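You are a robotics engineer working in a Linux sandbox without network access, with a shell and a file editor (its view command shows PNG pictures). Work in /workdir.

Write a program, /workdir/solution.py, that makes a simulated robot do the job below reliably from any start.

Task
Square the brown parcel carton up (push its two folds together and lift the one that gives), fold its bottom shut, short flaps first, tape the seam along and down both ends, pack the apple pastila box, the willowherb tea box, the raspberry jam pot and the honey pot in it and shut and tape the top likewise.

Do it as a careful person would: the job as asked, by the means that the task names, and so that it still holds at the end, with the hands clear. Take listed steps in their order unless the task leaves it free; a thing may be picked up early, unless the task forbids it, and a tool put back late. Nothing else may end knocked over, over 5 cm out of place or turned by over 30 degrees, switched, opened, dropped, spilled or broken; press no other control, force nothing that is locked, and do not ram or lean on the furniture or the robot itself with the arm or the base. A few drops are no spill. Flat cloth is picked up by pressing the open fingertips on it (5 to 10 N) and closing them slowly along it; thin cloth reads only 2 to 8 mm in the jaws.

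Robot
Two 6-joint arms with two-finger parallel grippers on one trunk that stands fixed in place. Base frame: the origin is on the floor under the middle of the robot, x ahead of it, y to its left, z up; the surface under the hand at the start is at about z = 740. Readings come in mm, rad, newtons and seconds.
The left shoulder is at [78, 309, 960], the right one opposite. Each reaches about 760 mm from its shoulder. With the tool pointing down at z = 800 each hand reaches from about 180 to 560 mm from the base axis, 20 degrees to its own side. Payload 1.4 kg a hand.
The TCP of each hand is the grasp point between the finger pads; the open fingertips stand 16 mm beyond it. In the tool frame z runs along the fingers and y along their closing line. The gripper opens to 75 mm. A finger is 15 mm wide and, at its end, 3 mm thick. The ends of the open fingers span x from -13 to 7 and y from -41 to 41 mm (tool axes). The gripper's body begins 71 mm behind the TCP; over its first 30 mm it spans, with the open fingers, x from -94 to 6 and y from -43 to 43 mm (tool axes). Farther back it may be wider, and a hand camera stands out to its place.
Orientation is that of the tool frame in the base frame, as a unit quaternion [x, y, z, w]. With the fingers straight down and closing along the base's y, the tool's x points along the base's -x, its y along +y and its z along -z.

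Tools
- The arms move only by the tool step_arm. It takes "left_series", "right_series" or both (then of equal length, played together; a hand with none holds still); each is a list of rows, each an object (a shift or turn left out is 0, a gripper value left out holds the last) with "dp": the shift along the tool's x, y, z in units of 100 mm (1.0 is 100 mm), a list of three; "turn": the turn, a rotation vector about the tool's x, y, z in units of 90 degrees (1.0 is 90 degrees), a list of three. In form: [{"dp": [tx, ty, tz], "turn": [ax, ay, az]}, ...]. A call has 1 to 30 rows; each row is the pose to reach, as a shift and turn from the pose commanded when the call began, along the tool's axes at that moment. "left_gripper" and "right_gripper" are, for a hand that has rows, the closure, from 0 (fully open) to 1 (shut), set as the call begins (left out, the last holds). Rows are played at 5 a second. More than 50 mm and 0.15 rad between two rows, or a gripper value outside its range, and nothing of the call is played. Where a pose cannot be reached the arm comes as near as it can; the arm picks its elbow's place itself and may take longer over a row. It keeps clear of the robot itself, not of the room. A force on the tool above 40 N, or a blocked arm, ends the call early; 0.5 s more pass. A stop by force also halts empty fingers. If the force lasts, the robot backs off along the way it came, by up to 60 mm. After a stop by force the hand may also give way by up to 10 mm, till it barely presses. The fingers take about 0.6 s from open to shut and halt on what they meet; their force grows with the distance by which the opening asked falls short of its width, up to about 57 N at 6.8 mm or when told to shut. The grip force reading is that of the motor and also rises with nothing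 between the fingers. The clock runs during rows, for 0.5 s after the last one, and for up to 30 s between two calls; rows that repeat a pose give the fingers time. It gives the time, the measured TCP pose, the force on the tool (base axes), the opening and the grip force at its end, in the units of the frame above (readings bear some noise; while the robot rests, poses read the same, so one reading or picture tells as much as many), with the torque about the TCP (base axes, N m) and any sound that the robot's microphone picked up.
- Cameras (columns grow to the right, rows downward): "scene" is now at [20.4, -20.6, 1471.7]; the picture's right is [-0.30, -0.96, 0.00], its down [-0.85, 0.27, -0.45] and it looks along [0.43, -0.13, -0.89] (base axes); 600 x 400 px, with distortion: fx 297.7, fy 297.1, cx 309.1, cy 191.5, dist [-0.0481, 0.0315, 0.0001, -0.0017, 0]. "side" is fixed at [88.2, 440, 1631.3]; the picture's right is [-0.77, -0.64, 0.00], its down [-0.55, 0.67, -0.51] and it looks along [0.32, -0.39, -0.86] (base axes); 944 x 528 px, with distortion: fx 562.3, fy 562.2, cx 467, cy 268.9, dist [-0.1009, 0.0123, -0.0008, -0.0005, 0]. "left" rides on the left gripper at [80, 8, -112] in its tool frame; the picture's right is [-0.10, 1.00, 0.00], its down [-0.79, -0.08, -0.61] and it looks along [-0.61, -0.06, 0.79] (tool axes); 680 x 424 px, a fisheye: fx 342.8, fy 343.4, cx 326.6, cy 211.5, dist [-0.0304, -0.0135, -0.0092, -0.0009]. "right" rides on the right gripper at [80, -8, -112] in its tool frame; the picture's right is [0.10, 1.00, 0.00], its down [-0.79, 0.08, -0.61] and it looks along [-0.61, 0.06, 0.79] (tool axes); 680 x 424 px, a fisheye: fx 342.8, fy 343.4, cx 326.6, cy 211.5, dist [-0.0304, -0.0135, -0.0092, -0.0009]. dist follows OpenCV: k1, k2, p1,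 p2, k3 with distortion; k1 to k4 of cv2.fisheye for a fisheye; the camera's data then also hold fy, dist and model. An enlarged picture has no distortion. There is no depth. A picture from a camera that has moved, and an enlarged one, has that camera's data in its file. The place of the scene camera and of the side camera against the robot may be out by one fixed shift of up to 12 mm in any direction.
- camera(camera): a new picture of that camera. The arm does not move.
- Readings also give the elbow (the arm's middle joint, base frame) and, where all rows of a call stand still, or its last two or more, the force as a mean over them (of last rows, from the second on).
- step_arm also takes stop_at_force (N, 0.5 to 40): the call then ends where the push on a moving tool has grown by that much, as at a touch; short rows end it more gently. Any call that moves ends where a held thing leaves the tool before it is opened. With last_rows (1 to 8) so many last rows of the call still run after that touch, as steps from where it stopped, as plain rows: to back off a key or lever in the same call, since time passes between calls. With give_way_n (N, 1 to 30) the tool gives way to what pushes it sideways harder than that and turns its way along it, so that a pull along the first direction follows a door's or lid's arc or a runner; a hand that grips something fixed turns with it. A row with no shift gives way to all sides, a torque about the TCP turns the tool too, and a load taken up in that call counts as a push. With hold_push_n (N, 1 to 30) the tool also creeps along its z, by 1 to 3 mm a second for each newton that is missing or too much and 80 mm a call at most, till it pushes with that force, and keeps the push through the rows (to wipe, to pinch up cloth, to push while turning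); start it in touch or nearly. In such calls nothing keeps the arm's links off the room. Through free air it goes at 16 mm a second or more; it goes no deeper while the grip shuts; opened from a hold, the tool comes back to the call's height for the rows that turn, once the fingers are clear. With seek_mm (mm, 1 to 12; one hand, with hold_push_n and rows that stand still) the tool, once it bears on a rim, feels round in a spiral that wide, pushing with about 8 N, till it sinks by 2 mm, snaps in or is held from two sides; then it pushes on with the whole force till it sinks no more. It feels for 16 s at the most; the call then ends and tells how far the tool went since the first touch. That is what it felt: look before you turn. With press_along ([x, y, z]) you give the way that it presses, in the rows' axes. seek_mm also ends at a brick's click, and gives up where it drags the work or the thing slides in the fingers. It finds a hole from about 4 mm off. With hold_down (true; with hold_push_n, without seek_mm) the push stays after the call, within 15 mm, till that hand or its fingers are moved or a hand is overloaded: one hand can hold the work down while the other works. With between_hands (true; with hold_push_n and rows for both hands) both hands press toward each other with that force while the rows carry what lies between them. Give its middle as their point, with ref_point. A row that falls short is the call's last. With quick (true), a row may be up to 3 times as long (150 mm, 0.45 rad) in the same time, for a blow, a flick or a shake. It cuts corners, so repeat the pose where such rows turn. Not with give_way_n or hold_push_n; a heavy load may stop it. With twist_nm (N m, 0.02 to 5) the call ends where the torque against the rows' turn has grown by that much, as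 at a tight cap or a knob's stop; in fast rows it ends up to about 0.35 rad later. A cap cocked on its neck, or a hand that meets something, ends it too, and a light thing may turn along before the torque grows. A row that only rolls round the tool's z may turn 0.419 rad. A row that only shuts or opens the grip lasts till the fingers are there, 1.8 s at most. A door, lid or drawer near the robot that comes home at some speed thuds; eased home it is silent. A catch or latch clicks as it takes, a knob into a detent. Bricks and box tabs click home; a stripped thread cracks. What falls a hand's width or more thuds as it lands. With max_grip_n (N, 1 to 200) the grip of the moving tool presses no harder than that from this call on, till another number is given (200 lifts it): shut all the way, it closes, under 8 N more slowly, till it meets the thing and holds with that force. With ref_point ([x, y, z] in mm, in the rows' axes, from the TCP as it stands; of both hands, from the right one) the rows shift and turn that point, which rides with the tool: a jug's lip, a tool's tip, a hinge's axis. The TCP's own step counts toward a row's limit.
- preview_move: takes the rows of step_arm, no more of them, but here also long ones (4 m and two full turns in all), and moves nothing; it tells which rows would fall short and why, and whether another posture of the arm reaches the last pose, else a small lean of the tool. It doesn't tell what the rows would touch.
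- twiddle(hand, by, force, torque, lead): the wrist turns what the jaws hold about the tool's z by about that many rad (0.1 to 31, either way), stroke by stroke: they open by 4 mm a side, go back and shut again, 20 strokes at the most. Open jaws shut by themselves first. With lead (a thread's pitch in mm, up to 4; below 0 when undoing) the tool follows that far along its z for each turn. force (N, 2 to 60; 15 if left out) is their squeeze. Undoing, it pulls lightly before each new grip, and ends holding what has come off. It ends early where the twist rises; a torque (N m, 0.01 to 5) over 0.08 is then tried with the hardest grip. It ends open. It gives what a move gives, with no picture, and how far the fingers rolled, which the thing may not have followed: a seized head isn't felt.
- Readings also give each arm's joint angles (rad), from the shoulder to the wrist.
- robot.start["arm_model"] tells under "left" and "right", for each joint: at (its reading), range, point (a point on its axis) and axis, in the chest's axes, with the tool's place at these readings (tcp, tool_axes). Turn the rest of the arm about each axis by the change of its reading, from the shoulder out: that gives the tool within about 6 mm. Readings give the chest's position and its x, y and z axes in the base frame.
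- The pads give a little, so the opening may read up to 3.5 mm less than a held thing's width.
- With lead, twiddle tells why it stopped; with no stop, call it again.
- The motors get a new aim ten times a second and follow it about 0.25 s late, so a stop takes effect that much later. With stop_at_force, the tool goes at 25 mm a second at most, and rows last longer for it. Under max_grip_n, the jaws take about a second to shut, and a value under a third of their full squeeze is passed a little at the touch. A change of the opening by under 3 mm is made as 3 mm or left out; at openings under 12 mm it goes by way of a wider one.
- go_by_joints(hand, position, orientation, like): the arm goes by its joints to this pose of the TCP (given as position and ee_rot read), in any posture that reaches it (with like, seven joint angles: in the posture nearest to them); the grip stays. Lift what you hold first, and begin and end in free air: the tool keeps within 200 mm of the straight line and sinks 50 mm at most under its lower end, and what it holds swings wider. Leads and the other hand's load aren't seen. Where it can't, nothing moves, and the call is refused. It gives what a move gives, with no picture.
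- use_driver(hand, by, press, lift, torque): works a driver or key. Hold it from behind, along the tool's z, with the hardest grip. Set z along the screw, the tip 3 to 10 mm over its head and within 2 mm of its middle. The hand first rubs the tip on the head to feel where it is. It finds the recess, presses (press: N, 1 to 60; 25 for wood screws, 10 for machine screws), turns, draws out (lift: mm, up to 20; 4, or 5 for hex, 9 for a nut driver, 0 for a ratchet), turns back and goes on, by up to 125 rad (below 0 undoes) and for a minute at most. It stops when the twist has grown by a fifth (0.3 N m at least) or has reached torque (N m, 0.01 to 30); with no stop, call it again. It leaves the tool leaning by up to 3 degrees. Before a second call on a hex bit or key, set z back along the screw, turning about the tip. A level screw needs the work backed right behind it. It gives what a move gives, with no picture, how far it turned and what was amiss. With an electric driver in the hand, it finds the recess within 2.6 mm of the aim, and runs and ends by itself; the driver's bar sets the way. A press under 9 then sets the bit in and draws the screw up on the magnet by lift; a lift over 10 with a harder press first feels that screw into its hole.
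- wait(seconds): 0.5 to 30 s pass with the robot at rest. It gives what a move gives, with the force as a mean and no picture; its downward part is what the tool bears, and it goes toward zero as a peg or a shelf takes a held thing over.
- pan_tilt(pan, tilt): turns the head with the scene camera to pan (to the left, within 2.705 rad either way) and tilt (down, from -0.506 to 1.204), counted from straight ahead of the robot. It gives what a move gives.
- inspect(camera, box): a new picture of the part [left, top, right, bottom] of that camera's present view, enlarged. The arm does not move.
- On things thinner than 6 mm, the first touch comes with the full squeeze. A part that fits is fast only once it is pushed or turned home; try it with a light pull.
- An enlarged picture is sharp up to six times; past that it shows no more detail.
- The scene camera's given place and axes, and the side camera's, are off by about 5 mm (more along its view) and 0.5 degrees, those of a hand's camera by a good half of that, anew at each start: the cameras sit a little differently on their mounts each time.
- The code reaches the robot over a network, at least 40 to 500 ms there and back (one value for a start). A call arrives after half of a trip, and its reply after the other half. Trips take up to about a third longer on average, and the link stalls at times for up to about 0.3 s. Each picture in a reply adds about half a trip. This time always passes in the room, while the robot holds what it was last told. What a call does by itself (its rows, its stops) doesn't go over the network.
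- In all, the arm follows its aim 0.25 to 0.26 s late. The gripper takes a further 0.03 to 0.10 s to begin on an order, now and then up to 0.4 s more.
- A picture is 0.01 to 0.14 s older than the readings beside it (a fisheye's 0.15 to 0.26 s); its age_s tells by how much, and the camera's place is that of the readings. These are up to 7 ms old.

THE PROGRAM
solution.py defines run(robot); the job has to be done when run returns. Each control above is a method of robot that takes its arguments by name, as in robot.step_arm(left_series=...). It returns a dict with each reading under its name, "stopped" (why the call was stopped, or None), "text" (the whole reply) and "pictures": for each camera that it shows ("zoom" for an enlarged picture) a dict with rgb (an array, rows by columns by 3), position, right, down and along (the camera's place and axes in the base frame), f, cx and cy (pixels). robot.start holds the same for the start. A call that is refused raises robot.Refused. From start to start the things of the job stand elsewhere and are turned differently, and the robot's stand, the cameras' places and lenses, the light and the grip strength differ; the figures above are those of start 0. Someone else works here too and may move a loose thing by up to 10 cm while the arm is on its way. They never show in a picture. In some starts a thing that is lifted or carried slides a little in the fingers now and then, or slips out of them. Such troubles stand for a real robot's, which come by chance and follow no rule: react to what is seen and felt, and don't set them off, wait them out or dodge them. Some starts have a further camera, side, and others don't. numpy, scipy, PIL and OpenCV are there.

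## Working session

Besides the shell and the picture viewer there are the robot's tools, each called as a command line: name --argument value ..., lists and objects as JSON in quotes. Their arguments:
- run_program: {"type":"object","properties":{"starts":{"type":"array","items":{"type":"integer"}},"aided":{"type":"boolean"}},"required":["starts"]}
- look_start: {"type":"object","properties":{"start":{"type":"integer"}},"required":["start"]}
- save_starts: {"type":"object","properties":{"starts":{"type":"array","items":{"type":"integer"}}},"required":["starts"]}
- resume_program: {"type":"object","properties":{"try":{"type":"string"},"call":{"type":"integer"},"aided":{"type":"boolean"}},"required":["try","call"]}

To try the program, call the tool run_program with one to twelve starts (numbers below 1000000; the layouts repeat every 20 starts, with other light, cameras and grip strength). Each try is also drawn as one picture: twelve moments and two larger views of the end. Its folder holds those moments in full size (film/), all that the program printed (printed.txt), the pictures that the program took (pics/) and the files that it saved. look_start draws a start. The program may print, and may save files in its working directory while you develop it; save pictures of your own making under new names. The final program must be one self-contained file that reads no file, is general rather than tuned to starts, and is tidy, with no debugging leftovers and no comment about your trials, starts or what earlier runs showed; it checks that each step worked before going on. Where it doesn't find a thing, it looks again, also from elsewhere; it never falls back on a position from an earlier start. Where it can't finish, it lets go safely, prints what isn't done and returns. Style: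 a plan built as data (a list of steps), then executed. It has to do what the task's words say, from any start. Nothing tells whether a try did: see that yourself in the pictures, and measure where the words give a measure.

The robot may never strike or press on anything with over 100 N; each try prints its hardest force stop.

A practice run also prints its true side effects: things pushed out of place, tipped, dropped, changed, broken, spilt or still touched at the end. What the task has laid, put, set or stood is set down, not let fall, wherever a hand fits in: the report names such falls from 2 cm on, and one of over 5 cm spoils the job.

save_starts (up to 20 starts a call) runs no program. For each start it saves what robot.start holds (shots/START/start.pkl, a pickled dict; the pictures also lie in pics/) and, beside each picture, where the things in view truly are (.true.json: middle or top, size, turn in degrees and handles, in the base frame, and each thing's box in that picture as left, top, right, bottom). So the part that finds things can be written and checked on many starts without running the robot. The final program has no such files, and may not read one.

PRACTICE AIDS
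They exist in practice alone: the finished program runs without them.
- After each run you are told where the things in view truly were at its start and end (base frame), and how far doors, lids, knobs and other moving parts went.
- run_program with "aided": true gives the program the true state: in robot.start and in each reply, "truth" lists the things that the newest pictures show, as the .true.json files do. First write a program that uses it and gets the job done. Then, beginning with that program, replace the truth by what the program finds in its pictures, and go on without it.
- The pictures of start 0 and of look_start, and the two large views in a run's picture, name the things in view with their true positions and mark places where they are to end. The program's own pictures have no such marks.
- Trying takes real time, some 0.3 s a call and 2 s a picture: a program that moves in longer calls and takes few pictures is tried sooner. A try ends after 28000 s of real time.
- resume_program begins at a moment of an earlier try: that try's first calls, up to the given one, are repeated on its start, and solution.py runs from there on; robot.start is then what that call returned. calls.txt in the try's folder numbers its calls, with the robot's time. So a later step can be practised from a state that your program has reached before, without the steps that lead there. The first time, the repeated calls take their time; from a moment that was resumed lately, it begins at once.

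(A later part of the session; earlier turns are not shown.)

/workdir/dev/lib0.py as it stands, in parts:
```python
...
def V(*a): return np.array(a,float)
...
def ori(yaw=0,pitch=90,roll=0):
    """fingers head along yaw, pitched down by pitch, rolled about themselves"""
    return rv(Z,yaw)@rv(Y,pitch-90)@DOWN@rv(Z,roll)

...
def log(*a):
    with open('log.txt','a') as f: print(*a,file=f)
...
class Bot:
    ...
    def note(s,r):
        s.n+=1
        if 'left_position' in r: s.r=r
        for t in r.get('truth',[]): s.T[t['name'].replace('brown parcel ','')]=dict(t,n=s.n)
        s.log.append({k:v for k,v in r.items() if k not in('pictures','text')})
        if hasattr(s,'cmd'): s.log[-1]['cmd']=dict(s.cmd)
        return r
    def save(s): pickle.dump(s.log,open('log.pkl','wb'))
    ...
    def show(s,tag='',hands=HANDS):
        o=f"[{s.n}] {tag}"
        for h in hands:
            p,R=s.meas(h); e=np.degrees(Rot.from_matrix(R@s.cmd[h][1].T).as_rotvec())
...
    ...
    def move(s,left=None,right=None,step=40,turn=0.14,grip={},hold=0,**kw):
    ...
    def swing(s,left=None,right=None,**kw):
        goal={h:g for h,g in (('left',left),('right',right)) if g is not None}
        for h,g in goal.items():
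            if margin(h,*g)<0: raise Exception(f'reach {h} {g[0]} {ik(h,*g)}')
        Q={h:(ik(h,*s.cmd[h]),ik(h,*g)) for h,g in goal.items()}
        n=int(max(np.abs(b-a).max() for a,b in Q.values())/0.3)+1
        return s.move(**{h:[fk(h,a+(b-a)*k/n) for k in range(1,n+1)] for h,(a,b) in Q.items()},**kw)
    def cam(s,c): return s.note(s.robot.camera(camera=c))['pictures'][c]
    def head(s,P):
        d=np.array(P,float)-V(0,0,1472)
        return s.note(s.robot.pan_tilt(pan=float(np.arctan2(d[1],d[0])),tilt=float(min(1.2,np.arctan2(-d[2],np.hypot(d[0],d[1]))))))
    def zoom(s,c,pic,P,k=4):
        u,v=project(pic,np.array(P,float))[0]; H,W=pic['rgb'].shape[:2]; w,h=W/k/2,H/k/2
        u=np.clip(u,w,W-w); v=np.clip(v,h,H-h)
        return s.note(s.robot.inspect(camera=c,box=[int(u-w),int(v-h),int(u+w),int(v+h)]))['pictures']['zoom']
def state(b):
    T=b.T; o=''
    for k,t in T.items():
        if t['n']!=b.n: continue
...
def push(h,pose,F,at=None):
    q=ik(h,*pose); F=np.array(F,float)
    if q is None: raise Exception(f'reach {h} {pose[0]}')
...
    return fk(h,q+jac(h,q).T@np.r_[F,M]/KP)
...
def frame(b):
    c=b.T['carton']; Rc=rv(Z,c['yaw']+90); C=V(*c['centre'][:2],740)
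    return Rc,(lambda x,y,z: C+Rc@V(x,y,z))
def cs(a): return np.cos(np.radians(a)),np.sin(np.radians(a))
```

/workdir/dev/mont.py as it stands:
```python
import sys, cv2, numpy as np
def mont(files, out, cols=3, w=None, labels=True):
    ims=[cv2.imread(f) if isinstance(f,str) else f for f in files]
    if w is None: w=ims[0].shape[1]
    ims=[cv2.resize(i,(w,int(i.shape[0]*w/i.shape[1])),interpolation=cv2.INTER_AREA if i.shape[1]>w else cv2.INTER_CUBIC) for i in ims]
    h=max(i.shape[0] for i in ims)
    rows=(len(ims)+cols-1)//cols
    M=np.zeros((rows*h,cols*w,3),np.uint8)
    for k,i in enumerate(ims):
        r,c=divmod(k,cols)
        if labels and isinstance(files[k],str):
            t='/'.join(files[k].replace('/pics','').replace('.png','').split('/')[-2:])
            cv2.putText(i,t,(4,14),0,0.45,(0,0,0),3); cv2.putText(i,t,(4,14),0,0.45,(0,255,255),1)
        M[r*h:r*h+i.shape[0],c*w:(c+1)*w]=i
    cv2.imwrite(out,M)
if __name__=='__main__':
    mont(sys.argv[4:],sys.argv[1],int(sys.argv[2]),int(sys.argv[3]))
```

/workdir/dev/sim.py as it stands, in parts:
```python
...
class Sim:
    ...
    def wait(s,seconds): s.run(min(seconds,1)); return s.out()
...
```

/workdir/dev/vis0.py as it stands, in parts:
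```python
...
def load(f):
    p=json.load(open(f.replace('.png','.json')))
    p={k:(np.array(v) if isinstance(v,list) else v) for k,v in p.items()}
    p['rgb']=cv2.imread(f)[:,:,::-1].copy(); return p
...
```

```bash
cd /workdir && ls dev runs && cat dev/lib0.py
```

```text
dev:
dry.py
e1.py
e2.py
e3.py
e4.py
e5.py
e6.py
kin.py
kin2.py
lib0.py
mont.py
sim.py
vis0.py

runs:
002_start0
003_start0
004_start0
005_start1
006_start1
007_start1
008_start1
009_start1
010_start1
011_start1
012_start1
013_start1
import numpy as np, cv2, json, pickle
from scipy.spatial.transform import Rotation as Rot
np.set_printoptions(precision=1,suppress=True,linewidth=200)
HANDS=('left','right')
def V(*a): return np.array(a,float)
def I(v): return '('+','.join(f'{round(float(x))}' for x in v)+')'
def unit(v): v=np.asarray(v,float); return v/np.linalg.norm(v)
def rv(axis,deg): return Rot.from_rotvec(unit(axis)*np.radians(deg)).as_matrix()
X,Y,Z=np.eye(3)
DOWN=Rot.from_quat([0,1,0,0]).as_matrix()
def ori(yaw=0,pitch=90,roll=0):
    """fingers head along yaw, pitched down by pitch, rolled about themselves"""
    return rv(Z,yaw)@rv(Y,pitch-90)@DOWN@rv(Z,roll)

BASE={'left':V(60,300,960),'right':V(60,-300,960)}
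LIM=np.array([[-2.583,2.583],[-1.536,2.059],[0.035,3.054],[-1.536,1.536],[0.035,3.107],[-2.059,2.059]])
L1,L2,A2=264.,np.hypot(245,60),np.arctan2(60,245)
def ik(hand,p,R):
    W=np.asarray(p,float)-44*R[:,0]-166.3*R[:,2]-BASE[hand]
    q1=np.arctan2(W[1],W[0]); e=V(np.cos(q1),np.sin(q1),0); n=V(-e[1],e[0],0)
    z=R[:,2]; pitch=np.arctan2(-z[2],z@e)
    q5=np.pi/2-np.arcsin(np.clip(z@n,-1,1))
    x0=-np.cos(pitch)*Z-np.sin(pitch)*e
    q6=np.arctan2(-x0@R[:,1],x0@R[:,0])
    r=np.hypot(W[0],W[1])-20-74*np.cos(pitch); h=W[2]+74*np.sin(pitch)
    D=np.hypot(r,h); c=(L1**2+D**2-L2**2)/(2*L1*D)
    if abs(c)>1 or D>510: return None
    up=np.arctan2(h,r)+np.arccos(c); q2=np.pi/2-up
    fp=A2-np.arctan2(h-L1*np.sin(up),r-L1*np.cos(up))
    return V(q1,q2,fp-q2+np.pi/2,pitch-fp,q5,q6)
def fk(hand,q):
    e=V(np.cos(q[0]),np.sin(q[0]),0); fp=q[1]+q[2]-np.pi/2; pitch=fp+q[3]
    W=BASE[hand]+e*(20+L1*np.sin(q[1])+L2*np.cos(A2-fp)+74*np.cos(pitch))+Z*(L1*np.cos(q[1])+L2*np.sin(A2-fp)-74*np.sin(pitch))
    R=ori(np.degrees(q[0]),np.degrees(pitch))@rv(X,np.degrees(q[4])-90)@rv(Z,np.degrees(q[5]))
    return W+44*R[:,0]+166.3*R[:,2],R
def margin(hand,p,R):
    q=ik(hand,p,R)
    return -9 if q is None else min((q-LIM[:,0]).min(),(LIM[:,1]-q).min())
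def log(*a):
    with open('log.txt','a') as f: print(*a,file=f)
def project(p,P):
    d=np.atleast_2d(P)-p['position']
    x,y,z=d@p['right'],d@p['down'],d@p['along']
    m=p.get('model'); k=p.get('dist')
    if m=='fisheye':
        r=np.hypot(x,y)+1e-9; t=np.arctan2(r,z); s=t*(1+k[0]*t**2+k[1]*t**4+k[2]*t**6+k[3]*t**8)/r
        a,b=x*s,y*s
    else:
        a,b=x/z,y/z
        if m=='radial':
            r2=a*a+b*b; g=1+k[0]*r2+k[1]*r2**2+k[4]*r2**3
            a,b=a*g+2*k[2]*a*b+k[3]*(r2+2*a*a), b*g+k[2]*(r2+2*b*b)+2*k[3]*a*b
    return np.stack([p['cx']+p['f']*a,p['cy']+p.get('fy',p['f'])*b],-1)
class Bot:
    def __init__(s,robot,cmd=None):
        s.robot=robot; s.r=robot.start; s.T={}; s.n=0; s.log=[]
        s.note(s.r); s.n=0
        s.cmd=cmd or {h:s.meas(h) for h in HANDS}
    def note(s,r):
        s.n+=1
        if 'left_position' in r: s.r=r
        for t in r.get('truth',[]): s.T[t['name'].replace('brown parcel ','')]=dict(t,n=s.n)
        s.log.append({k:v for k,v in r.items() if k not in('pictures','text')})
        if hasattr(s,'cmd'): s.log[-1]['cmd']=dict(s.cmd)
        return r
    def save(s): pickle.dump(s.log,open('log.pkl','wb'))
    def meas(s,h): return np.array(s.r[h+'_position']),Rot.from_quat(s.r[h+'_ee_rot']).as_matrix()
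    def force(s,h): return np.array(s.r[h+'_ft_force'])
    def show(s,tag='',hands=HANDS):
        o=f"[{s.n}] {tag}"
        for h in hands:
            p,R=s.meas(h); e=np.degrees(Rot.from_matrix(R@s.cmd[h][1].T).as_rotvec())
            o+=f" | {h[0]} p{I(p)} e{I(p-s.cmd[h][0])} r{I(e)} F{I(s.force(h))} o{s.r[h+'_opening']}"
        log(o, s.r['stopped'] or '')
    def joints(s,h,p,R):
        r=s.robot.go_by_joints(hand=h,position=list(map(float,p)),orientation=Rot.from_matrix(R).as_quat().tolist())
        s.cmd[h]=(np.array(p,float),R); return s.note(r)
    def move(s,left=None,right=None,step=40,turn=0.14,grip={},hold=0,**kw):
        way={h:(w if isinstance(w,list) else [w]) for h,w in (('left',left),('right',right)) if w is not None}
        for h in grip: way.setdefault(h,[s.cmd[h]])
        N=max(map(len,way.values())); rows={h:[] for h in way}; last=dict(s.cmd)
        for i in range(N):
            seg={}
            for h,w in way.items():
                p,R=w[min(i,len(w)-1)]; p=np.array(p,float); R=last[h][1] if R is None else R
                seg[h]=(last[h][0],last[h][1],p-last[h][0],Rot.from_matrix(last[h][1].T@R).as_rotvec()); last[h]=(p,R)
            n=int(max(1,*[np.ceil(max(np.linalg.norm(d)/step,np.linalg.norm(w)/turn)) for _,_,d,w in seg.values()]))
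            for h,(p,R,d,w) in seg.items():
                rows[h]+=[(p+d*k/n,R@Rot.from_rotvec(w*k/n).as_matrix()) for k in range(1,n+1)]
        for h in rows:
            for p,R in rows[h]:
                if margin(h,p,R)<0.0: s.save(); raise Exception(f'reach {h} {p} {ik(h,p,R)}')
            rows[h]+=[rows[h][-1]]*hold
        n=len(next(iter(rows.values())))
        for a in range(0,n,30):
            args=dict(kw)
            for h in rows:
                p0,R0=s.cmd[h]
                args[h+'_series']=[{'dp':(R0.T@(p-p0)/100).tolist(),'turn':(Rot.from_matrix(R0.T@R).as_rotvec()/(np.pi/2)).tolist()} for p,R in rows[h][a:a+30]]
                if h in grip: args[h+'_gripper']=float(grip[h])
            r=s.robot.step_arm(**args)
            for h in rows: s.cmd[h]=rows[h][a:a+30][-1]
            s.note(r)
            extra=[l for l in r['text'].split('\n') if not l.startswith(('clock','left_','right_','chest','head','left joints','right joints'))]
            if extra: log('   >>',extra)
            if r['stopped'] or 'out of reach' in r['text']:
                for h in rows: s.cmd[h]=s.meas(h)
                break
        return r
    def swing(s,left=None,right=None,**kw):
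        goal={h:g for h,g in (('left',left),('right',right)) if g is not None}
        for h,g in goal.items():
            if margin(h,*g)<0: raise Exception(f'reach {h} {g[0]} {ik(h,*g)}')
        Q={h:(ik(h,*s.cmd[h]),ik(h,*g)) for h,g in goal.items()}
        n=int(max(np.abs(b-a).max() for a,b in Q.values())/0.3)+1
        return s.move(**{h:[fk(h,a+(b-a)*k/n) for k in range(1,n+1)] for h,(a,b) in Q.items()},**kw)
    def cam(s,c): return s.note(s.robot.camera(camera=c))['pictures'][c]
    def head(s,P):
        d=np.array(P,float)-V(0,0,1472)
        return s.note(s.robot.pan_tilt(pan=float(np.arctan2(d[1],d[0])),tilt=float(min(1.2,np.arctan2(-d[2],np.hypot(d[0],d[1]))))))
    def zoom(s,c,pic,P,k=4):
        u,v=project(pic,np.array(P,float))[0]; H,W=pic['rgb'].shape[:2]; w,h=W/k/2,H/k/2
        u=np.clip(u,w,W-w); v=np.clip(v,h,H-h)
        return s.note(s.robot.inspect(camera=c,box=[int(u-w),int(v-h),int(u+w),int(v+h)]))['pictures']['zoom']
def state(b):
    T=b.T; o=''
    for k,t in T.items():
        if t['n']!=b.n: continue
        if 'now' in t and 'carton' in k and abs(t['now'])>0.5 and 'back wall' not in k: o+=' '+''.join(w[0] for w in k.split()[1:])+f"={t['now']:.0f}"
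    c=T['carton']; return f"c{I(c['centre'])} yaw{c['yaw']:.0f} t{c['tilt']:.0f}"+o
def jac(h,q):
    p,R=fk(h,q); J=np.zeros((6,6))
    for i in range(6):
        p2,R2=fk(h,q+1e-5*np.eye(6)[i]); J[:3,i]=(p2-p)/1e-2; J[3:,i]=Rot.from_matrix(R2@R.T).as_rotvec()/1e-5
    return J
KP=V(80,80,80,10,10,10)
def push(h,pose,F,at=None):
    q=ik(h,*pose); F=np.array(F,float)
    if q is None: raise Exception(f'reach {h} {pose[0]}')
    M=np.cross((pose[1]@V(0,0,16) if at is None else at-pose[0])/1000,F)
    return fk(h,q+jac(h,q).T@np.r_[F,M]/KP)
def tip(P,R): return (P-R@V(0,0,16),R)
def resumed(robot,run,call):
    import glob
    L=pickle.load(open(glob.glob(f'/workdir/runs/{run}*/log.pkl')[0],'rb'))
    b=Bot(robot,dict(L[call]['cmd'])); b.log=L[:call+1]; b.n=call
    for i,e in enumerate(b.log):
        for t in e.get('truth',[]): b.T[t['name'].replace('brown parcel ','')]=dict(t,n=i)
    return b
def frame(b):
    c=b.T['carton']; Rc=rv(Z,c['yaw']+90); C=V(*c['centre'][:2],740)
    return Rc,(lambda x,y,z: C+Rc@V(x,y,z))
def cs(a): return np.cos(np.radians(a)),np.sin(np.radians(a))
```

```bash
cd /workdir && cat dev/e6.py && cat mk.sh last.sh && python3 -c "
import json
d=json.load(open('shots/1/pics/000_scene.true.json'))
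print(json.dumps(d)[:5000])"
```

```text
def run(robot):
    b=Bot(robot); b.head([400,-200,780]); p=b.cam('scene')
    Rc,W=frame(b); RL=ori(-55,42); RR=Rc@ori(0,82,-80)
    Zm=lambda: b.zoom('scene',p,W(0,-70,0),2.5)
    b.swing(left=tip(W(20,-20,130),RL),right=tip(W(-135,-110,60),RR),grip=dict(left=1,right=1))
    b.move(left=tip(W(20,-20,-8),RL),right=tip(W(-135,-110,-3),RR),step=25); b.show()
    b.move(left=push('left',tip(W(20,-20,0),RL),[0,0,-14]),right=tip(W(-112,-110,-3),RR),step=15); b.show()
    def arc(a,r,F):
        c,s=cs(a); return push('right',tip(W(-52-r*c,-110,8+r*s-8),RR),Rc@V(c,0.45,-s)*F)
    for a in (0,10,20,35):
        b.move(right=arc(a,68,5),step=5); b.show(a,['right']); log(state(b))
    b.move(right=arc(35,85,0),step=15); log(state(b))
    b.move(right=[tip(W(-125,-120,30),RR),tip(W(-52,-120,45),RR)],step=10); b.show('on',['right']); log(state(b)); Zm()
    b.move(left=tip(W(20,-20,50),RL),right=[tip(W(-125,-120,45),RR)],step=20); log(state(b))
    Rc,W=frame(b); R2=Rc@rv(X,20)@ori(0,82)
    b.move(left=[tip(W(0,20,50),RL),tip(W(-80,20,50),RL),tip(W(-70,-70,40),ori(-75,45))],right=[tip(W(-100,-265,60),RR),tip(W(-20,-265,60),R2)])
    b.move(left=tip(W(-70,-70,-12),ori(-75,45)),right=tip(W(-20,-260,-4),R2),step=20); b.show()
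    b.move(left=push('left',tip(W(-70,-70,-4),ori(-75,45)),[0,0,-14]),right=tip(W(-20,-230,-4),R2),step=15); b.show()
    for a in (0,8,16,24):
        c,s=cs(a); b.move(right=push('right',tip(W(-20,-100-140*c,140*s-3),R2),Rc@V(-1,5,0)),step=6); b.show(a); log(state(b))
    Zm()
    b.move(right=tip(W(-20,-270,50),R2),step=16); log(state(b))
    b.save()
#!/bin/bash
cd /workdir; cat "$@" > solution.py; python3 -m py_compile solution.py
#!/bin/bash
# usage: last.sh cols width pattern
cd /workdir; rm -f view/a.png; d=$(ls -d runs/* | sort | tail -1); echo $d; cat $d/log.txt | cut -c1-${CUT:-260}
f=$(ls $d/pics/*${3:-zoom}*.png 2>/dev/null| grep -v /000_); [ -n "$f" ] && python3 dev/mont.py view/a.png ${1:-3} ${2:-500} $f; date +%T
{"time_s": 0.0, "things": [{"name": "brown parcel carton", "centre": [449.0, -173.0, 742.0], "size": [200.0, 101.0, 4.0], "yaw": -90.0, "tilt": 0, "foot_top_z": [740.0, 743.0]}, {"name": "apple pastila box", "centre": [503.0, 98.0, 765.0], "size": [110.0, 45.0, 35.0], "yaw": -104.0, "tilt": 0, "foot_top_z": [748.0, 783.0], "box": [198, 140, 246, 163]}, {"name": "brown parcel carton inside", "top": [404.0, -173.0, 813.0], "size": [188.0, 128.0], "yaw": -90.0}, {"name": "willowherb tea box", "centre": [584.0, 79.0, 783.0], "size": [75.0, 45.0, 70.0], "yaw": -104.0, "tilt": 0, "foot_top_z": [748.0, 818.0], "box": [207, 104, 244, 136]}, {"name": "raspberry jam pot", "centre": [428.0, 162.0, 785.0], "size": [52.0, 52.0, 74.0], "yaw": -104.0, "tilt": 0, "foot_top_z": [748.0, 821.0], "box": [181, 161, 212, 193]}, {"name": "honey pot", "centre": [407.0, 76.0, 785.0], "size": [52.0, 52.0, 74.0], "yaw": -104.0, "tilt": 0, "foot_top_z": [748.0, 821.0], "box": [219, 162, 247, 195]}, {"name": "brown parcel carton left bottom flap", "centre": [366.0, -143.0, 748.0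], "handles": [[339.0, -165.0, 749.0]], "moves": "turns", "axis": [0.0, -1.0, 0.03], "pivot": [402.0, -143.0, 748.0], "now": 0.0, "shut_open": [90.0, 0.0], "box": [298, 166, 357, 203]}, {"name": "brown parcel carton front bottom flap", "centre": [362.0, -173.0, 742.0], "handles": [[335.0, -141.0, 742.0]], "moves": "turns", "axis": [0.0, 1.0, 0.0], "pivot": [398.0, -173.0, 742.0], "now": 0.0, "shut_open": [90.0, 0.0], "box": [300, 169, 381, 204]}, {"name": "brown parcel carton left wall", "centre": [449.0, -143.0, 748.0], "moves": "turns", "axis": [-1.0, 0.0, 0.0], "pivot": [449.0, -213.0, 749.0], "now": 2.0, "shut_open": [90.0, 0.0], "box": [290, 136, 351, 178]}, {"name": "brown parcel carton back bottom flap", "centre": [362.0, -313.0, 751.0], "handles": [[335.0, -345.0, 751.0]], "moves": "turns", "axis": [0.0, -1.0, 0.0], "pivot": [398.0, -313.0, 751.0], "now": 0.0, "shut_open": [90.0, 0.0], "box": [353, 155, 435, 193]}, {"name": "brown parcel carton back wall", "centre": [448.0, -313.0, 751.0], "moves": "turns", "axis": [-1.0, 0.0, 0.0], "pivot": [448.0, -413.0, 749.0], "now": 178.0, "shut_open": [90.0, 0.0], "box": [342, 123, 427, 168]}, {"name": "brown parcel carton left top flap", "centre": [531.0, -143.0, 748.0], "handles": [[559.0, -144.0, 748.0]], "moves": "turns", "axis": [0.0, 1.0, -0.03], "pivot": [496.0, -143.0, 748.0], "now": 0.0, "shut_open": [90.0, 0.0], "box": [287, 118, 341, 146]}, {"name": "brown parcel carton front top flap", "centre": [535.0, -174.0, 742.0], "handles": [[562.0, -174.0, 742.0]], "moves": "turns", "axis": [0.0, -1.0, 0.0], "pivot": [499.0, -173.0, 742.0], "now": 0.0, "shut_open": [90.0, 0.0]}, {"name": "brown parcel carton back top flap", "centre": [535.0, -313.0, 751.0], "handles": [[562.0, -314.0, 751.0]], "moves": "turns", "axis": [0.0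, 1.0, 0.0], "pivot": [499.0, -313.0, 751.0], "now": 0.0, "shut_open": [90.0, 0.0], "box": [342, 104, 412, 135]}, {"name": "parcel goods board", "centre": [495.0, 100.0, 744.0], "size": [160.0, 260.0, 8.0], "yaw": -104.0, "tilt": 0, "foot_top_z": [740.0, 748.0], "box": [183, 117, 260, 206]}]}
```

View /workdir/start0/pics/000_side.png

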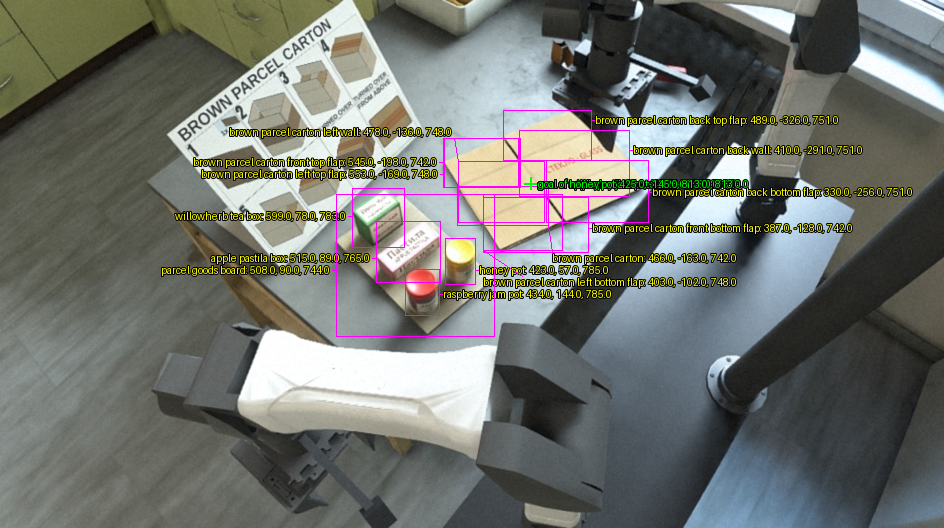

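```bash
cd /workdir && cat >> dev/lib0.py <<'EOF'
def at(P,R,o): return (np.asarray(P,float)-R@V(*o),R)
def lowfinger(R): return (0,38.75 if R[2,1]<0 else -38.75,16)
EOF
cat > dev/e7.py <<'EOF'
def run(robot):
    b=Bot(robot); b.head([400,-200,780]); p=b.cam('scene')
    Rc,W=frame(b); RL=ori(-50,45); RR=Rc@ori(0,42,90); o=lowfinger(RR)
    Zm=lambda: b.zoom('scene',p,W(-20,-70,20),2.5)
    A=lambda x,y,z,R=RR: at(W(x,y,z),R,o)
    b.swing(left=tip(W(20,-20,130),RL),right=A(-135,-215,60),grip=dict(left=1,right=0))
    b.move(left=tip(W(20,-20,-8),RL),right=A(-135,-215,-12),step=25); b.show()
    b.move(left=push('left',tip(W(20,-20,0),RL),[0,0,-14]),right=A(-105,-215,-6),step=10); b.show(); log(state(b))
    for x,z in ((-100,15),(-88,30),(-70,45)):
        b.move(right=A(x,-215,z),step=6); b.show(z,['right']); log(state(b))
    Zm()
    b.move(right=A(-125,-215,45),step=15); log(state(b))
    b.move(right=[A(-110,-150,40),A(-40,-150,55)],grip=dict(right=1),step=15); b.show(); log(state(b))
    b.move(right=A(-125,-150,45),step=15); log(state(b))
    b.note(robot.wait(seconds=5)); log(state(b))
    Zm()
    b.save()
EOF
./mk.sh dev/lib0.py dev/e7.py && rm -f log.txt && NOSNAP=1 python3 dev/sim.py 1 2>&1 | tail -30; grep -n "PAR" dev/sim.py | head
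```

```text
   >> ['hits R_fm0:table=26 L_fp0:lw=5 L_fm0:lw=5']
[4]  | l p(466,-191,761) e(4,-6,18) r(-1,-1,0) F(-2,2,4) o0 | r p(326,-389,780) e(-2,-1,13) r(0,-3,0) F(-17,-5,30) o74.6 
   >> ['hits R_fm0:table=54 L_fp0:lw=7 L_fm0:lw=7']
[5]  | l p(465,-190,760) e(66,-82,111) r(-18,-16,0) F(-6,7,15) o0 | r p(330,-390,779) e(-28,-2,6) r(2,1,-3) F(-49,-8,48) o74.5 
c(452,-177,741) yaw-90 t0
   >> ['hits R_fm0:table=49 L_fp0:lw=7 L_fm0:lw=7 R_fm0:bbf=5']
[6] 15 | r p(350,-387,782) e(-13,1,-12) r(0,3,-1) F(-5,-1,-6) o75.0 
c(454,-176,741) yaw-89 t0 bbf=-1
   >> ['hits L_fp0:lw=7 L_fm0:lw=7 R_fm0:bbf=4']
[7] 30 | r p(354,-386,790) e(-21,2,-20) r(0,5,-1) F(-6,-2,-6) o75.1 
c(455,-174,741) yaw-89 t0 bbf=-8
   >> ['hits L_fp0:lw=7 L_fm0:lw=7 R_fm0:bbf=4']
[8] 45 | r p(380,-384,811) e(-13,4,-14) r(1,3,0) F(-4,0,-5) o75.0 
c(457,-174,741) yaw-88 t0 bbf=-35
   >> ['hits L_fp0:lw=7 L_fm0:lw=7 R_fm0:bbf=1']
c(457,-173,741) yaw-88 t0 bbf=-38
   >> ['hits L_fp0:lw=7 L_fm0:lw=7']
[11]  | l p(470,-185,760) e(71,-77,111) r(-18,-16,1) F(-4,6,15) o0 | r p(422,-323,837) e(-1,0,2) r(0,-1,0) F(-5,-1,3) o0 
c(456,-173,741) yaw-88 t0 bbf=-38
   >> ['hits L_fp0:lw=7 L_fm0:lw=7']
c(456,-173,741) yaw-88 t0 bbf=-38
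c(456,-173,741) yaw-88 t0 bbf=-38

5:PAR=dict(wall_f=0.03,wall_k=0.022,flap_f=0.03,flap_k=0.025,mu_table=0.45,mu_card=0.45,mu_finger=0.9,gun=0.35,err=0.0,rho=0.55)
21:        +''.join(g(f'f{m}{i}',f'type="mesh" mesh="f{m}{i}" mass=".02" condim="4" friction="{PAR["mu_finger"]} .004" priority="1" solref=".008 1"') for i in range(3))
36:    col='rgba=".85 .7 .5 1" friction="%g" solref=".006 1"'%PAR['mu_card']
38:        o=f'<geom name="{n}w" type="box" pos="{f((0,-w/2,-1.75))}" size="{f((hh,w/2,1.75))}" mass="{PAR["rho"]*w*hh*2e-6}" contype="8" conaffinity="23" {col}/>'
40:            o+=f'<body name="{n}{e}f" pos="{f((s*hh,-w/2,-1.75))}"><joint name="{n}{e}f" axis="0 {-s} 0" range="-175 135" frictionloss="{PAR["flap_f"]*w/100}" stiffness="{PAR["flap_k"]*w/100}" damping=".002" armature="2e-5" solimpfriction=".999 .9999 .001" solreffriction=".004 1"/><geom name="{n}{e}f" type="box" pos="{f((s*36,0,0))}" size="{f((35,w/2-3,1.7))}" mass="{PAR["rho"]*w*70e-6}" contype="16" conaffinity="31" {col}/></body>'
42:    hinge=lambda n,m:f'<joint name="{n}w" axis="-1 0 0" armature="1e-4" '+(f'range="2 178" frictionloss="{4*PAR["wall_f"]}" stiffness="{4*PAR["wall_k"]}" damping=".01" solimpfriction=".999 .9999 .001" solreffriction=".004 1"/>' if m else '/>')
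52:    t=T['red tape gun']; m=PAR['gun']
62:<geom name="table" type="box" pos=".72 -.22 .72" size=".48 .52 .02" friction="{PAR["mu_table"]}" rgba=".6 .63 .65 1"/>
78:        rng=np.random.default_rng(seed); s.off={h:rng.normal(size=6)*V(.004,.004,.004,.015,.015,.02)*PAR['err'] for h in HANDS}
150:    for a in sys.argv[2:]: k,v=a.split('='); PAR[k]=float(v)
```

```bash
cd /workdir && cat > dev/e7.py <<'EOF'
def run(robot):
    b=Bot(robot); b.head([400,-200,780]); p=b.cam('scene')
    Rc,W=frame(b); RL=ori(-50,45); RR=Rc@ori(0,42,90); o=lowfinger(RR)
    Zm=lambda: b.zoom('scene',p,W(-20,-70,20),2.5)
    A=lambda x,y,z,R=RR: at(W(x,y,z),R,o)
    b.swing(left=tip(W(20,-15,130),RL),right=A(-135,-215,60),grip=dict(left=1,right=0))
    b.move(left=tip(W(20,-15,-8),RL),right=A(-135,-215,-5),step=25); b.show()
    b.move(left=push('left',tip(W(20,-15,0),RL),[0,0,-14]),right=A(-108,-215,0),step=10); b.show(); log(state(b))
    for x,z in ((-100,15),(-88,30),(-70,45)):
        b.move(right=A(x,-215,z),step=6); b.show(z,['right']); log(state(b))
    Zm()
    b.move(right=A(-125,-215,35),step=15); log(state(b))
    b.move(right=[A(-115,-150,30),A(-75,-150,35),A(-30,-150,55)],step=15); b.show(); log(state(b))
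    b.move(right=A(-125,-150,45),step=15); log(state(b))
    b.note(robot.wait(seconds=5)); log(state(b))
    Zm()
    b.save()
EOF
./mk.sh dev/lib0.py dev/e7.py && rm -f log.txt && NOSNAP=1 python3 dev/sim.py 1 2>&1 | grep -v hits| tail -12
```

```text
[6] 15 | r p(349,-387,782) e(-14,1,-13) r(0,3,-1) F(-5,-1,-4) o75.0 
c(454,-176,741) yaw-90 t0
[7] 30 | r p(355,-387,791) e(-20,1,-19) r(0,5,-1) F(-7,-1,-4) o75.1 
c(456,-175,741) yaw-89 t0 bbf=-7
[8] 45 | r p(373,-387,805) e(-20,1,-20) r(0,5,-1) F(-7,-2,-3) o75.1 
c(462,-171,741) yaw-87 t0 bbf=-19
c(462,-171,741) yaw-87 t0 bbf=-21
[11]  | l p(476,-176,760) e(77,-72,110) r(-17,-17,2) F(-3,5,15) o0 | r p(432,-323,836) e(-1,0,1) r(0,0,0) F(-5,-1,2) o75.0 
c(462,-170,741) yaw-87 t0 bbf=-21
c(462,-170,741) yaw-87 t0 bbf=-21
c(462,-170,741) yaw-87 t0 bbf=-21
```

run_program --starts '[1]' --aided true

```text
start 1: the program ran to its end; ended at 30 s after 14 calls; force stops 2, the hardest at 44 N; side effects: parcel left is still touched; picture: runs/014_start1/film.png
truly, at the start (base frame, mm): brown parcel carton middle [449.0, -173.0, 742.0], turned -90.0 degrees; apple pastila box middle [503.0, 98.0, 765.0], turned -104.0 degrees; brown parcel carton inside top [404.0, -173.0, 813.0], turned -90.0 degrees; willowherb tea box middle [584.0, 79.0, 783.0], turned -104.0 degrees; raspberry jam pot middle [428.0, 162.0, 785.0], turned -104.0 degrees; honey pot middle [407.0, 76.0, 785.0], turned -104.0 degrees; brown parcel carton left bottom flap middle [366.0, -143.0, 748.0], turned to 0.0 degrees (shut 90.0, open 0.0); brown parcel carton front bottom flap middle [362.0, -173.0, 742.0], turned to 0.0 degrees (shut 90.0, open 0.0); brown parcel carton left wall middle [449.0, -143.0, 748.0], turned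 to 2.0 degrees (shut 90.0, open 0.0); brown parcel carton back bottom flap middle [362.0, -313.0, 751.0], turned to 0.0 degrees (shut 90.0, open 0.0); brown parcel carton back wall middle [448.0, -313.0, 751.0], turned to 178.0 degrees (shut 90.0, open 0.0); brown parcel carton left top flap middle [531.0, -143.0, 748.0], turned to 0.0 degrees (shut 90.0, open 0.0); brown parcel carton front top flap middle [535.0, -174.0, 742.0], turned to 0.0 degrees (shut 90.0, open 0.0); brown parcel carton back top flap middle [535.0, -313.0, 751.0], turned to 0.0 degrees (shut 90.0, open 0.0); parcel goods board middle [495.0, 100.0, 744.0], turned -104.0 degrees
truly, at the end (base frame, mm): brown parcel carton middle [461.0, -172.0, 742.0], turned -85.0 degrees; apple pastila box middle [503.0, 98.0, 765.0], turned -104.0 degrees; brown parcel carton inside top [417.0, -175.0, 813.0], turned -85.0 degrees; willowherb tea box middle [584.0, 79.0, 783.0], turned -104.0 degrees; raspberry jam pot middle [428.0, 162.0, 785.0], turned -104.0 degrees; honey pot middle [407.0, 76.0, 785.0], turned -104.0 degrees; brown parcel carton left wall middle [458.0, -142.0, 748.0], turned to 2.0 degrees (shut 90.0, open 0.0); brown parcel carton back bottom flap middle [387.0, -318.0, 751.0], turned to -0.9 degrees (shut 90.0, open 0.0); brown parcel carton front bottom flap middle [375.0, -179.0, 742.0], turned to -0.0 degrees (shut 90.0, open 0.0); brown parcel carton left bottom flap middle [376.0, -149.0, 748.0], turned to 0.0 degrees (shut 90.0, open 0.0); brown parcel carton right bottom flap middle [393.0, -348.0, 744.0], turned to 0.1 degrees (shut 90.0, open 0.0); brown parcel carton front top flap middle [547.0, -164.0, 742.0], turned to 0.7 degrees (shut 90.0, open 0.0); brown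 parcel carton left top flap middle [541.0, -135.0, 748.0], turned to -0.3 degrees (shut 90.0, open 0.0); brown parcel carton back wall middle [473.0, -311.0, 751.0], turned to 178.0 degrees (shut 90.0, open 0.0); brown parcel carton back top flap middle [559.0, -304.0, 751.0], turned to 0.0 degrees (shut 90.0, open 0.0); red tape gun middle [466.0, -557.0, 769.0], turned 10.0 degrees
truly, parts that move: brown parcel carton left bottom flap turns from 90 (shut) to 0 (open) degrees: 0 at the start, 0 to 0 on the way, 0 at the end; brown parcel carton front bottom flap turns from 90 (shut) to 0 (open) degrees: 0 at the start, 0 to 0 on the way, -0 at the end; brown parcel carton left wall turns from 90 (shut) to 0 (open) degrees: 2 at the start, 2 to 2 on the way, 2 at the end; brown parcel carton back bottom flap turns from 90 (shut) to 0 (open) degrees: 0 at the start, -1.2 to 0 on the way, -0.9 at the end; brown parcel carton back wall turns from 90 (shut) to 0 (open) degrees: 178 at the start, 178 to 178 on the way, 178 at the end; brown parcel carton left top flap turns from 90 (shut) to 0 (open) degrees: 0 at the start, -0.3 to 0 on the way, -0.3 at the end; brown parcel carton front top flap turns from 90 (shut) to 0 (open) degrees: 0 at the start, 0 to 0.7 on the way, 0.7 at the end; brown parcel carton back top flap turns from 90 (shut) to 0 (open) degrees: 0 at the start, 0 to 0 on the way, 0 at the end
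```

```bash
cd /workdir && ./last.sh 2 600
```

```text
runs/014_start1
   >> ['stops so far: 1, the hardest at 40 N', 'stopped in row 6 (right hand): the force on the tool passed its limit at 40 N (the readings are from after the stop); the commanded pose is now the measured one']
[4]  | l p(466,-183,766) e(0,0,0) r(0,0,0) F(2,-3,0) o0.0 | r p(329,-389,785) e(0,0,0) r(0,0,0) F(-2,0,2) o74.9 stopped in row 6 (right hand): the force on the tool passed its limit at 40 N (the readings are from after the stop); the commanded pose is now the 
   >> ['stops so far: 2, the hardest at 44 N', 'stopped in row 14 (right hand): the force on the tool passed its limit at 44 N (the readings are from after the stop); the commanded pose is now the measured one']
[5]  | l p(463,-180,768) e(0,0,0) r(0,0,0) F(0,1,0) o0.0 | r p(331,-390,785) e(0,0,0) r(0,0,0) F(0,-1,1) o75.0 stopped in row 14 (right hand): the force on the tool passed its limit at 44 N (the readings are from after the stop); the commanded pose is now the 
c(449,-174,742) yaw-90 t0 lw=2
   >> ['stops so far: 2, the hardest at 44 N']
[6] 15 | r p(360,-387,790) e(-3,1,-5) r(0,1,0) F(-2,-1,-1) o75.0 
c(457,-171,742) yaw-87 t0 lw=2 bbf=-1
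   >> ['stops so far: 2, the hardest at 44 N']
[7] 30 | r p(371,-386,802) e(-4,2,-8) r(0,1,0) F(1,-1,0) o75.0 
c(461,-172,742) yaw-85 t0 lw=2 bbf=-1 ftf=1
   >> ['stops so far: 2, the hardest at 44 N']
[8] 45 | r p(390,-386,819) e(-3,2,-6) r(0,0,0) F(-1,0,-2) o75.0 
c(461,-172,742) yaw-85 t0 lw=2 bbf=-1 ftf=1
   >> ['stops so far: 2, the hardest at 44 N']
c(461,-172,742) yaw-85 t0 lw=2 bbf=-1 ftf=1
   >> ['stops so far: 2, the hardest at 44 N']
[11]  | l p(462,-178,766) e(-2,2,-2) r(0,0,0) F(0,0,0) o0.0 | r p(431,-321,832) e(-2,2,-2) r(0,0,0) F(0,0,0) o75.0 
c(461,-172,742) yaw-85 t0 lw=2 bbf=-1 ftf=1
   >> ['stops so far: 2, the hardest at 44 N']
c(461,-172,742) yaw-85 t0 lw=2 bbf=-1 ftf=1
c(461,-172,742) yaw-85 t0 lw=2 bbf=-1 ftf=1
08:47:17
```

View /workdir/view/a.png

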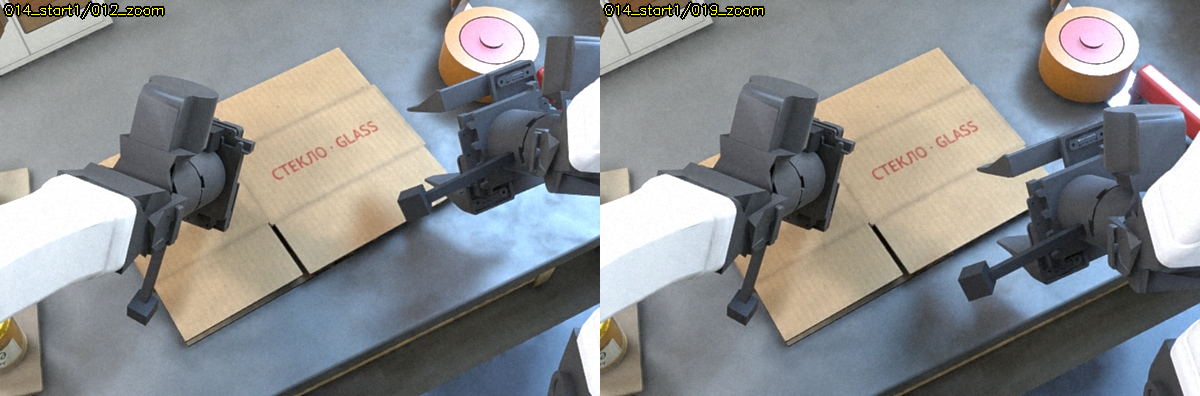

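```bash
cd /workdir && cat > dev/e8.py <<'EOF'
def run(robot):
    b=Bot(robot); b.head([400,-200,780]); p=b.cam('scene')
    Rc,W=frame(b); RL=ori(-55,42); RR=Rc@ori(0,82,-80)
    Zm=lambda: b.zoom('scene',p,W(0,-70,0),2.5)
    b.swing(left=tip(W(20,-20,130),RL),right=tip(W(-135,-120,60),RR),grip=dict(left=1,right=1))
    b.move(left=tip(W(20,-20,-8),RL),right=tip(W(-135,-120,-3),RR),step=15); b.show()
    b.move(left=push('left',tip(W(20,-20,0),RL),[0,0,-14]),right=tip(W(-112,-120,-3),RR),step=15); b.show()
    def arc(a,r,F):
        c,s=cs(a); return push('right',tip(W(-52-r*c,-120,8+r*s-8),RR),Rc@V(c,0.2,-s)*F)
    for a,F in ((0,5),(10,5),(20,4),(35,3),(55,2)):
        b.move(right=arc(a,68,F),step=5); b.show(a,['right']); log(state(b))
    b.move(right=arc(45,95,0),step=15); log(state(b)); Zm()
    b.move(right=[tip(W(-135,-130,20),RR),tip(W(-110,-130,20),RR),tip(W(-40,-130,50),RR)],step=10); b.show('on',['right']); log(state(b))
    b.move(right=[tip(W(-135,-130,45),RR)],step=20); log(state(b))
    b.note(robot.wait(seconds=5)); log(state(b))
    Zm()
    b.save()
EOF
./mk.sh dev/lib0.py dev/e8.py && rm -f log.txt && NOSNAP=1 python3 dev/sim.py 1 2>&1 | grep -v hits| tail -7
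```

```text
c(452,-177,741) yaw-89 t0 bbf=-41
c(452,-177,741) yaw-89 t0 bbf=-43
[13] on | r p(380,-302,804) e(-27,1,-2) r(0,5,1) F(-11,0,3) o0 
c(452,-176,741) yaw-88 t0 bbf=-80
c(452,-176,741) yaw-89 t0 bbf=-67
c(452,-176,741) yaw-89 t0 bbf=-67
```

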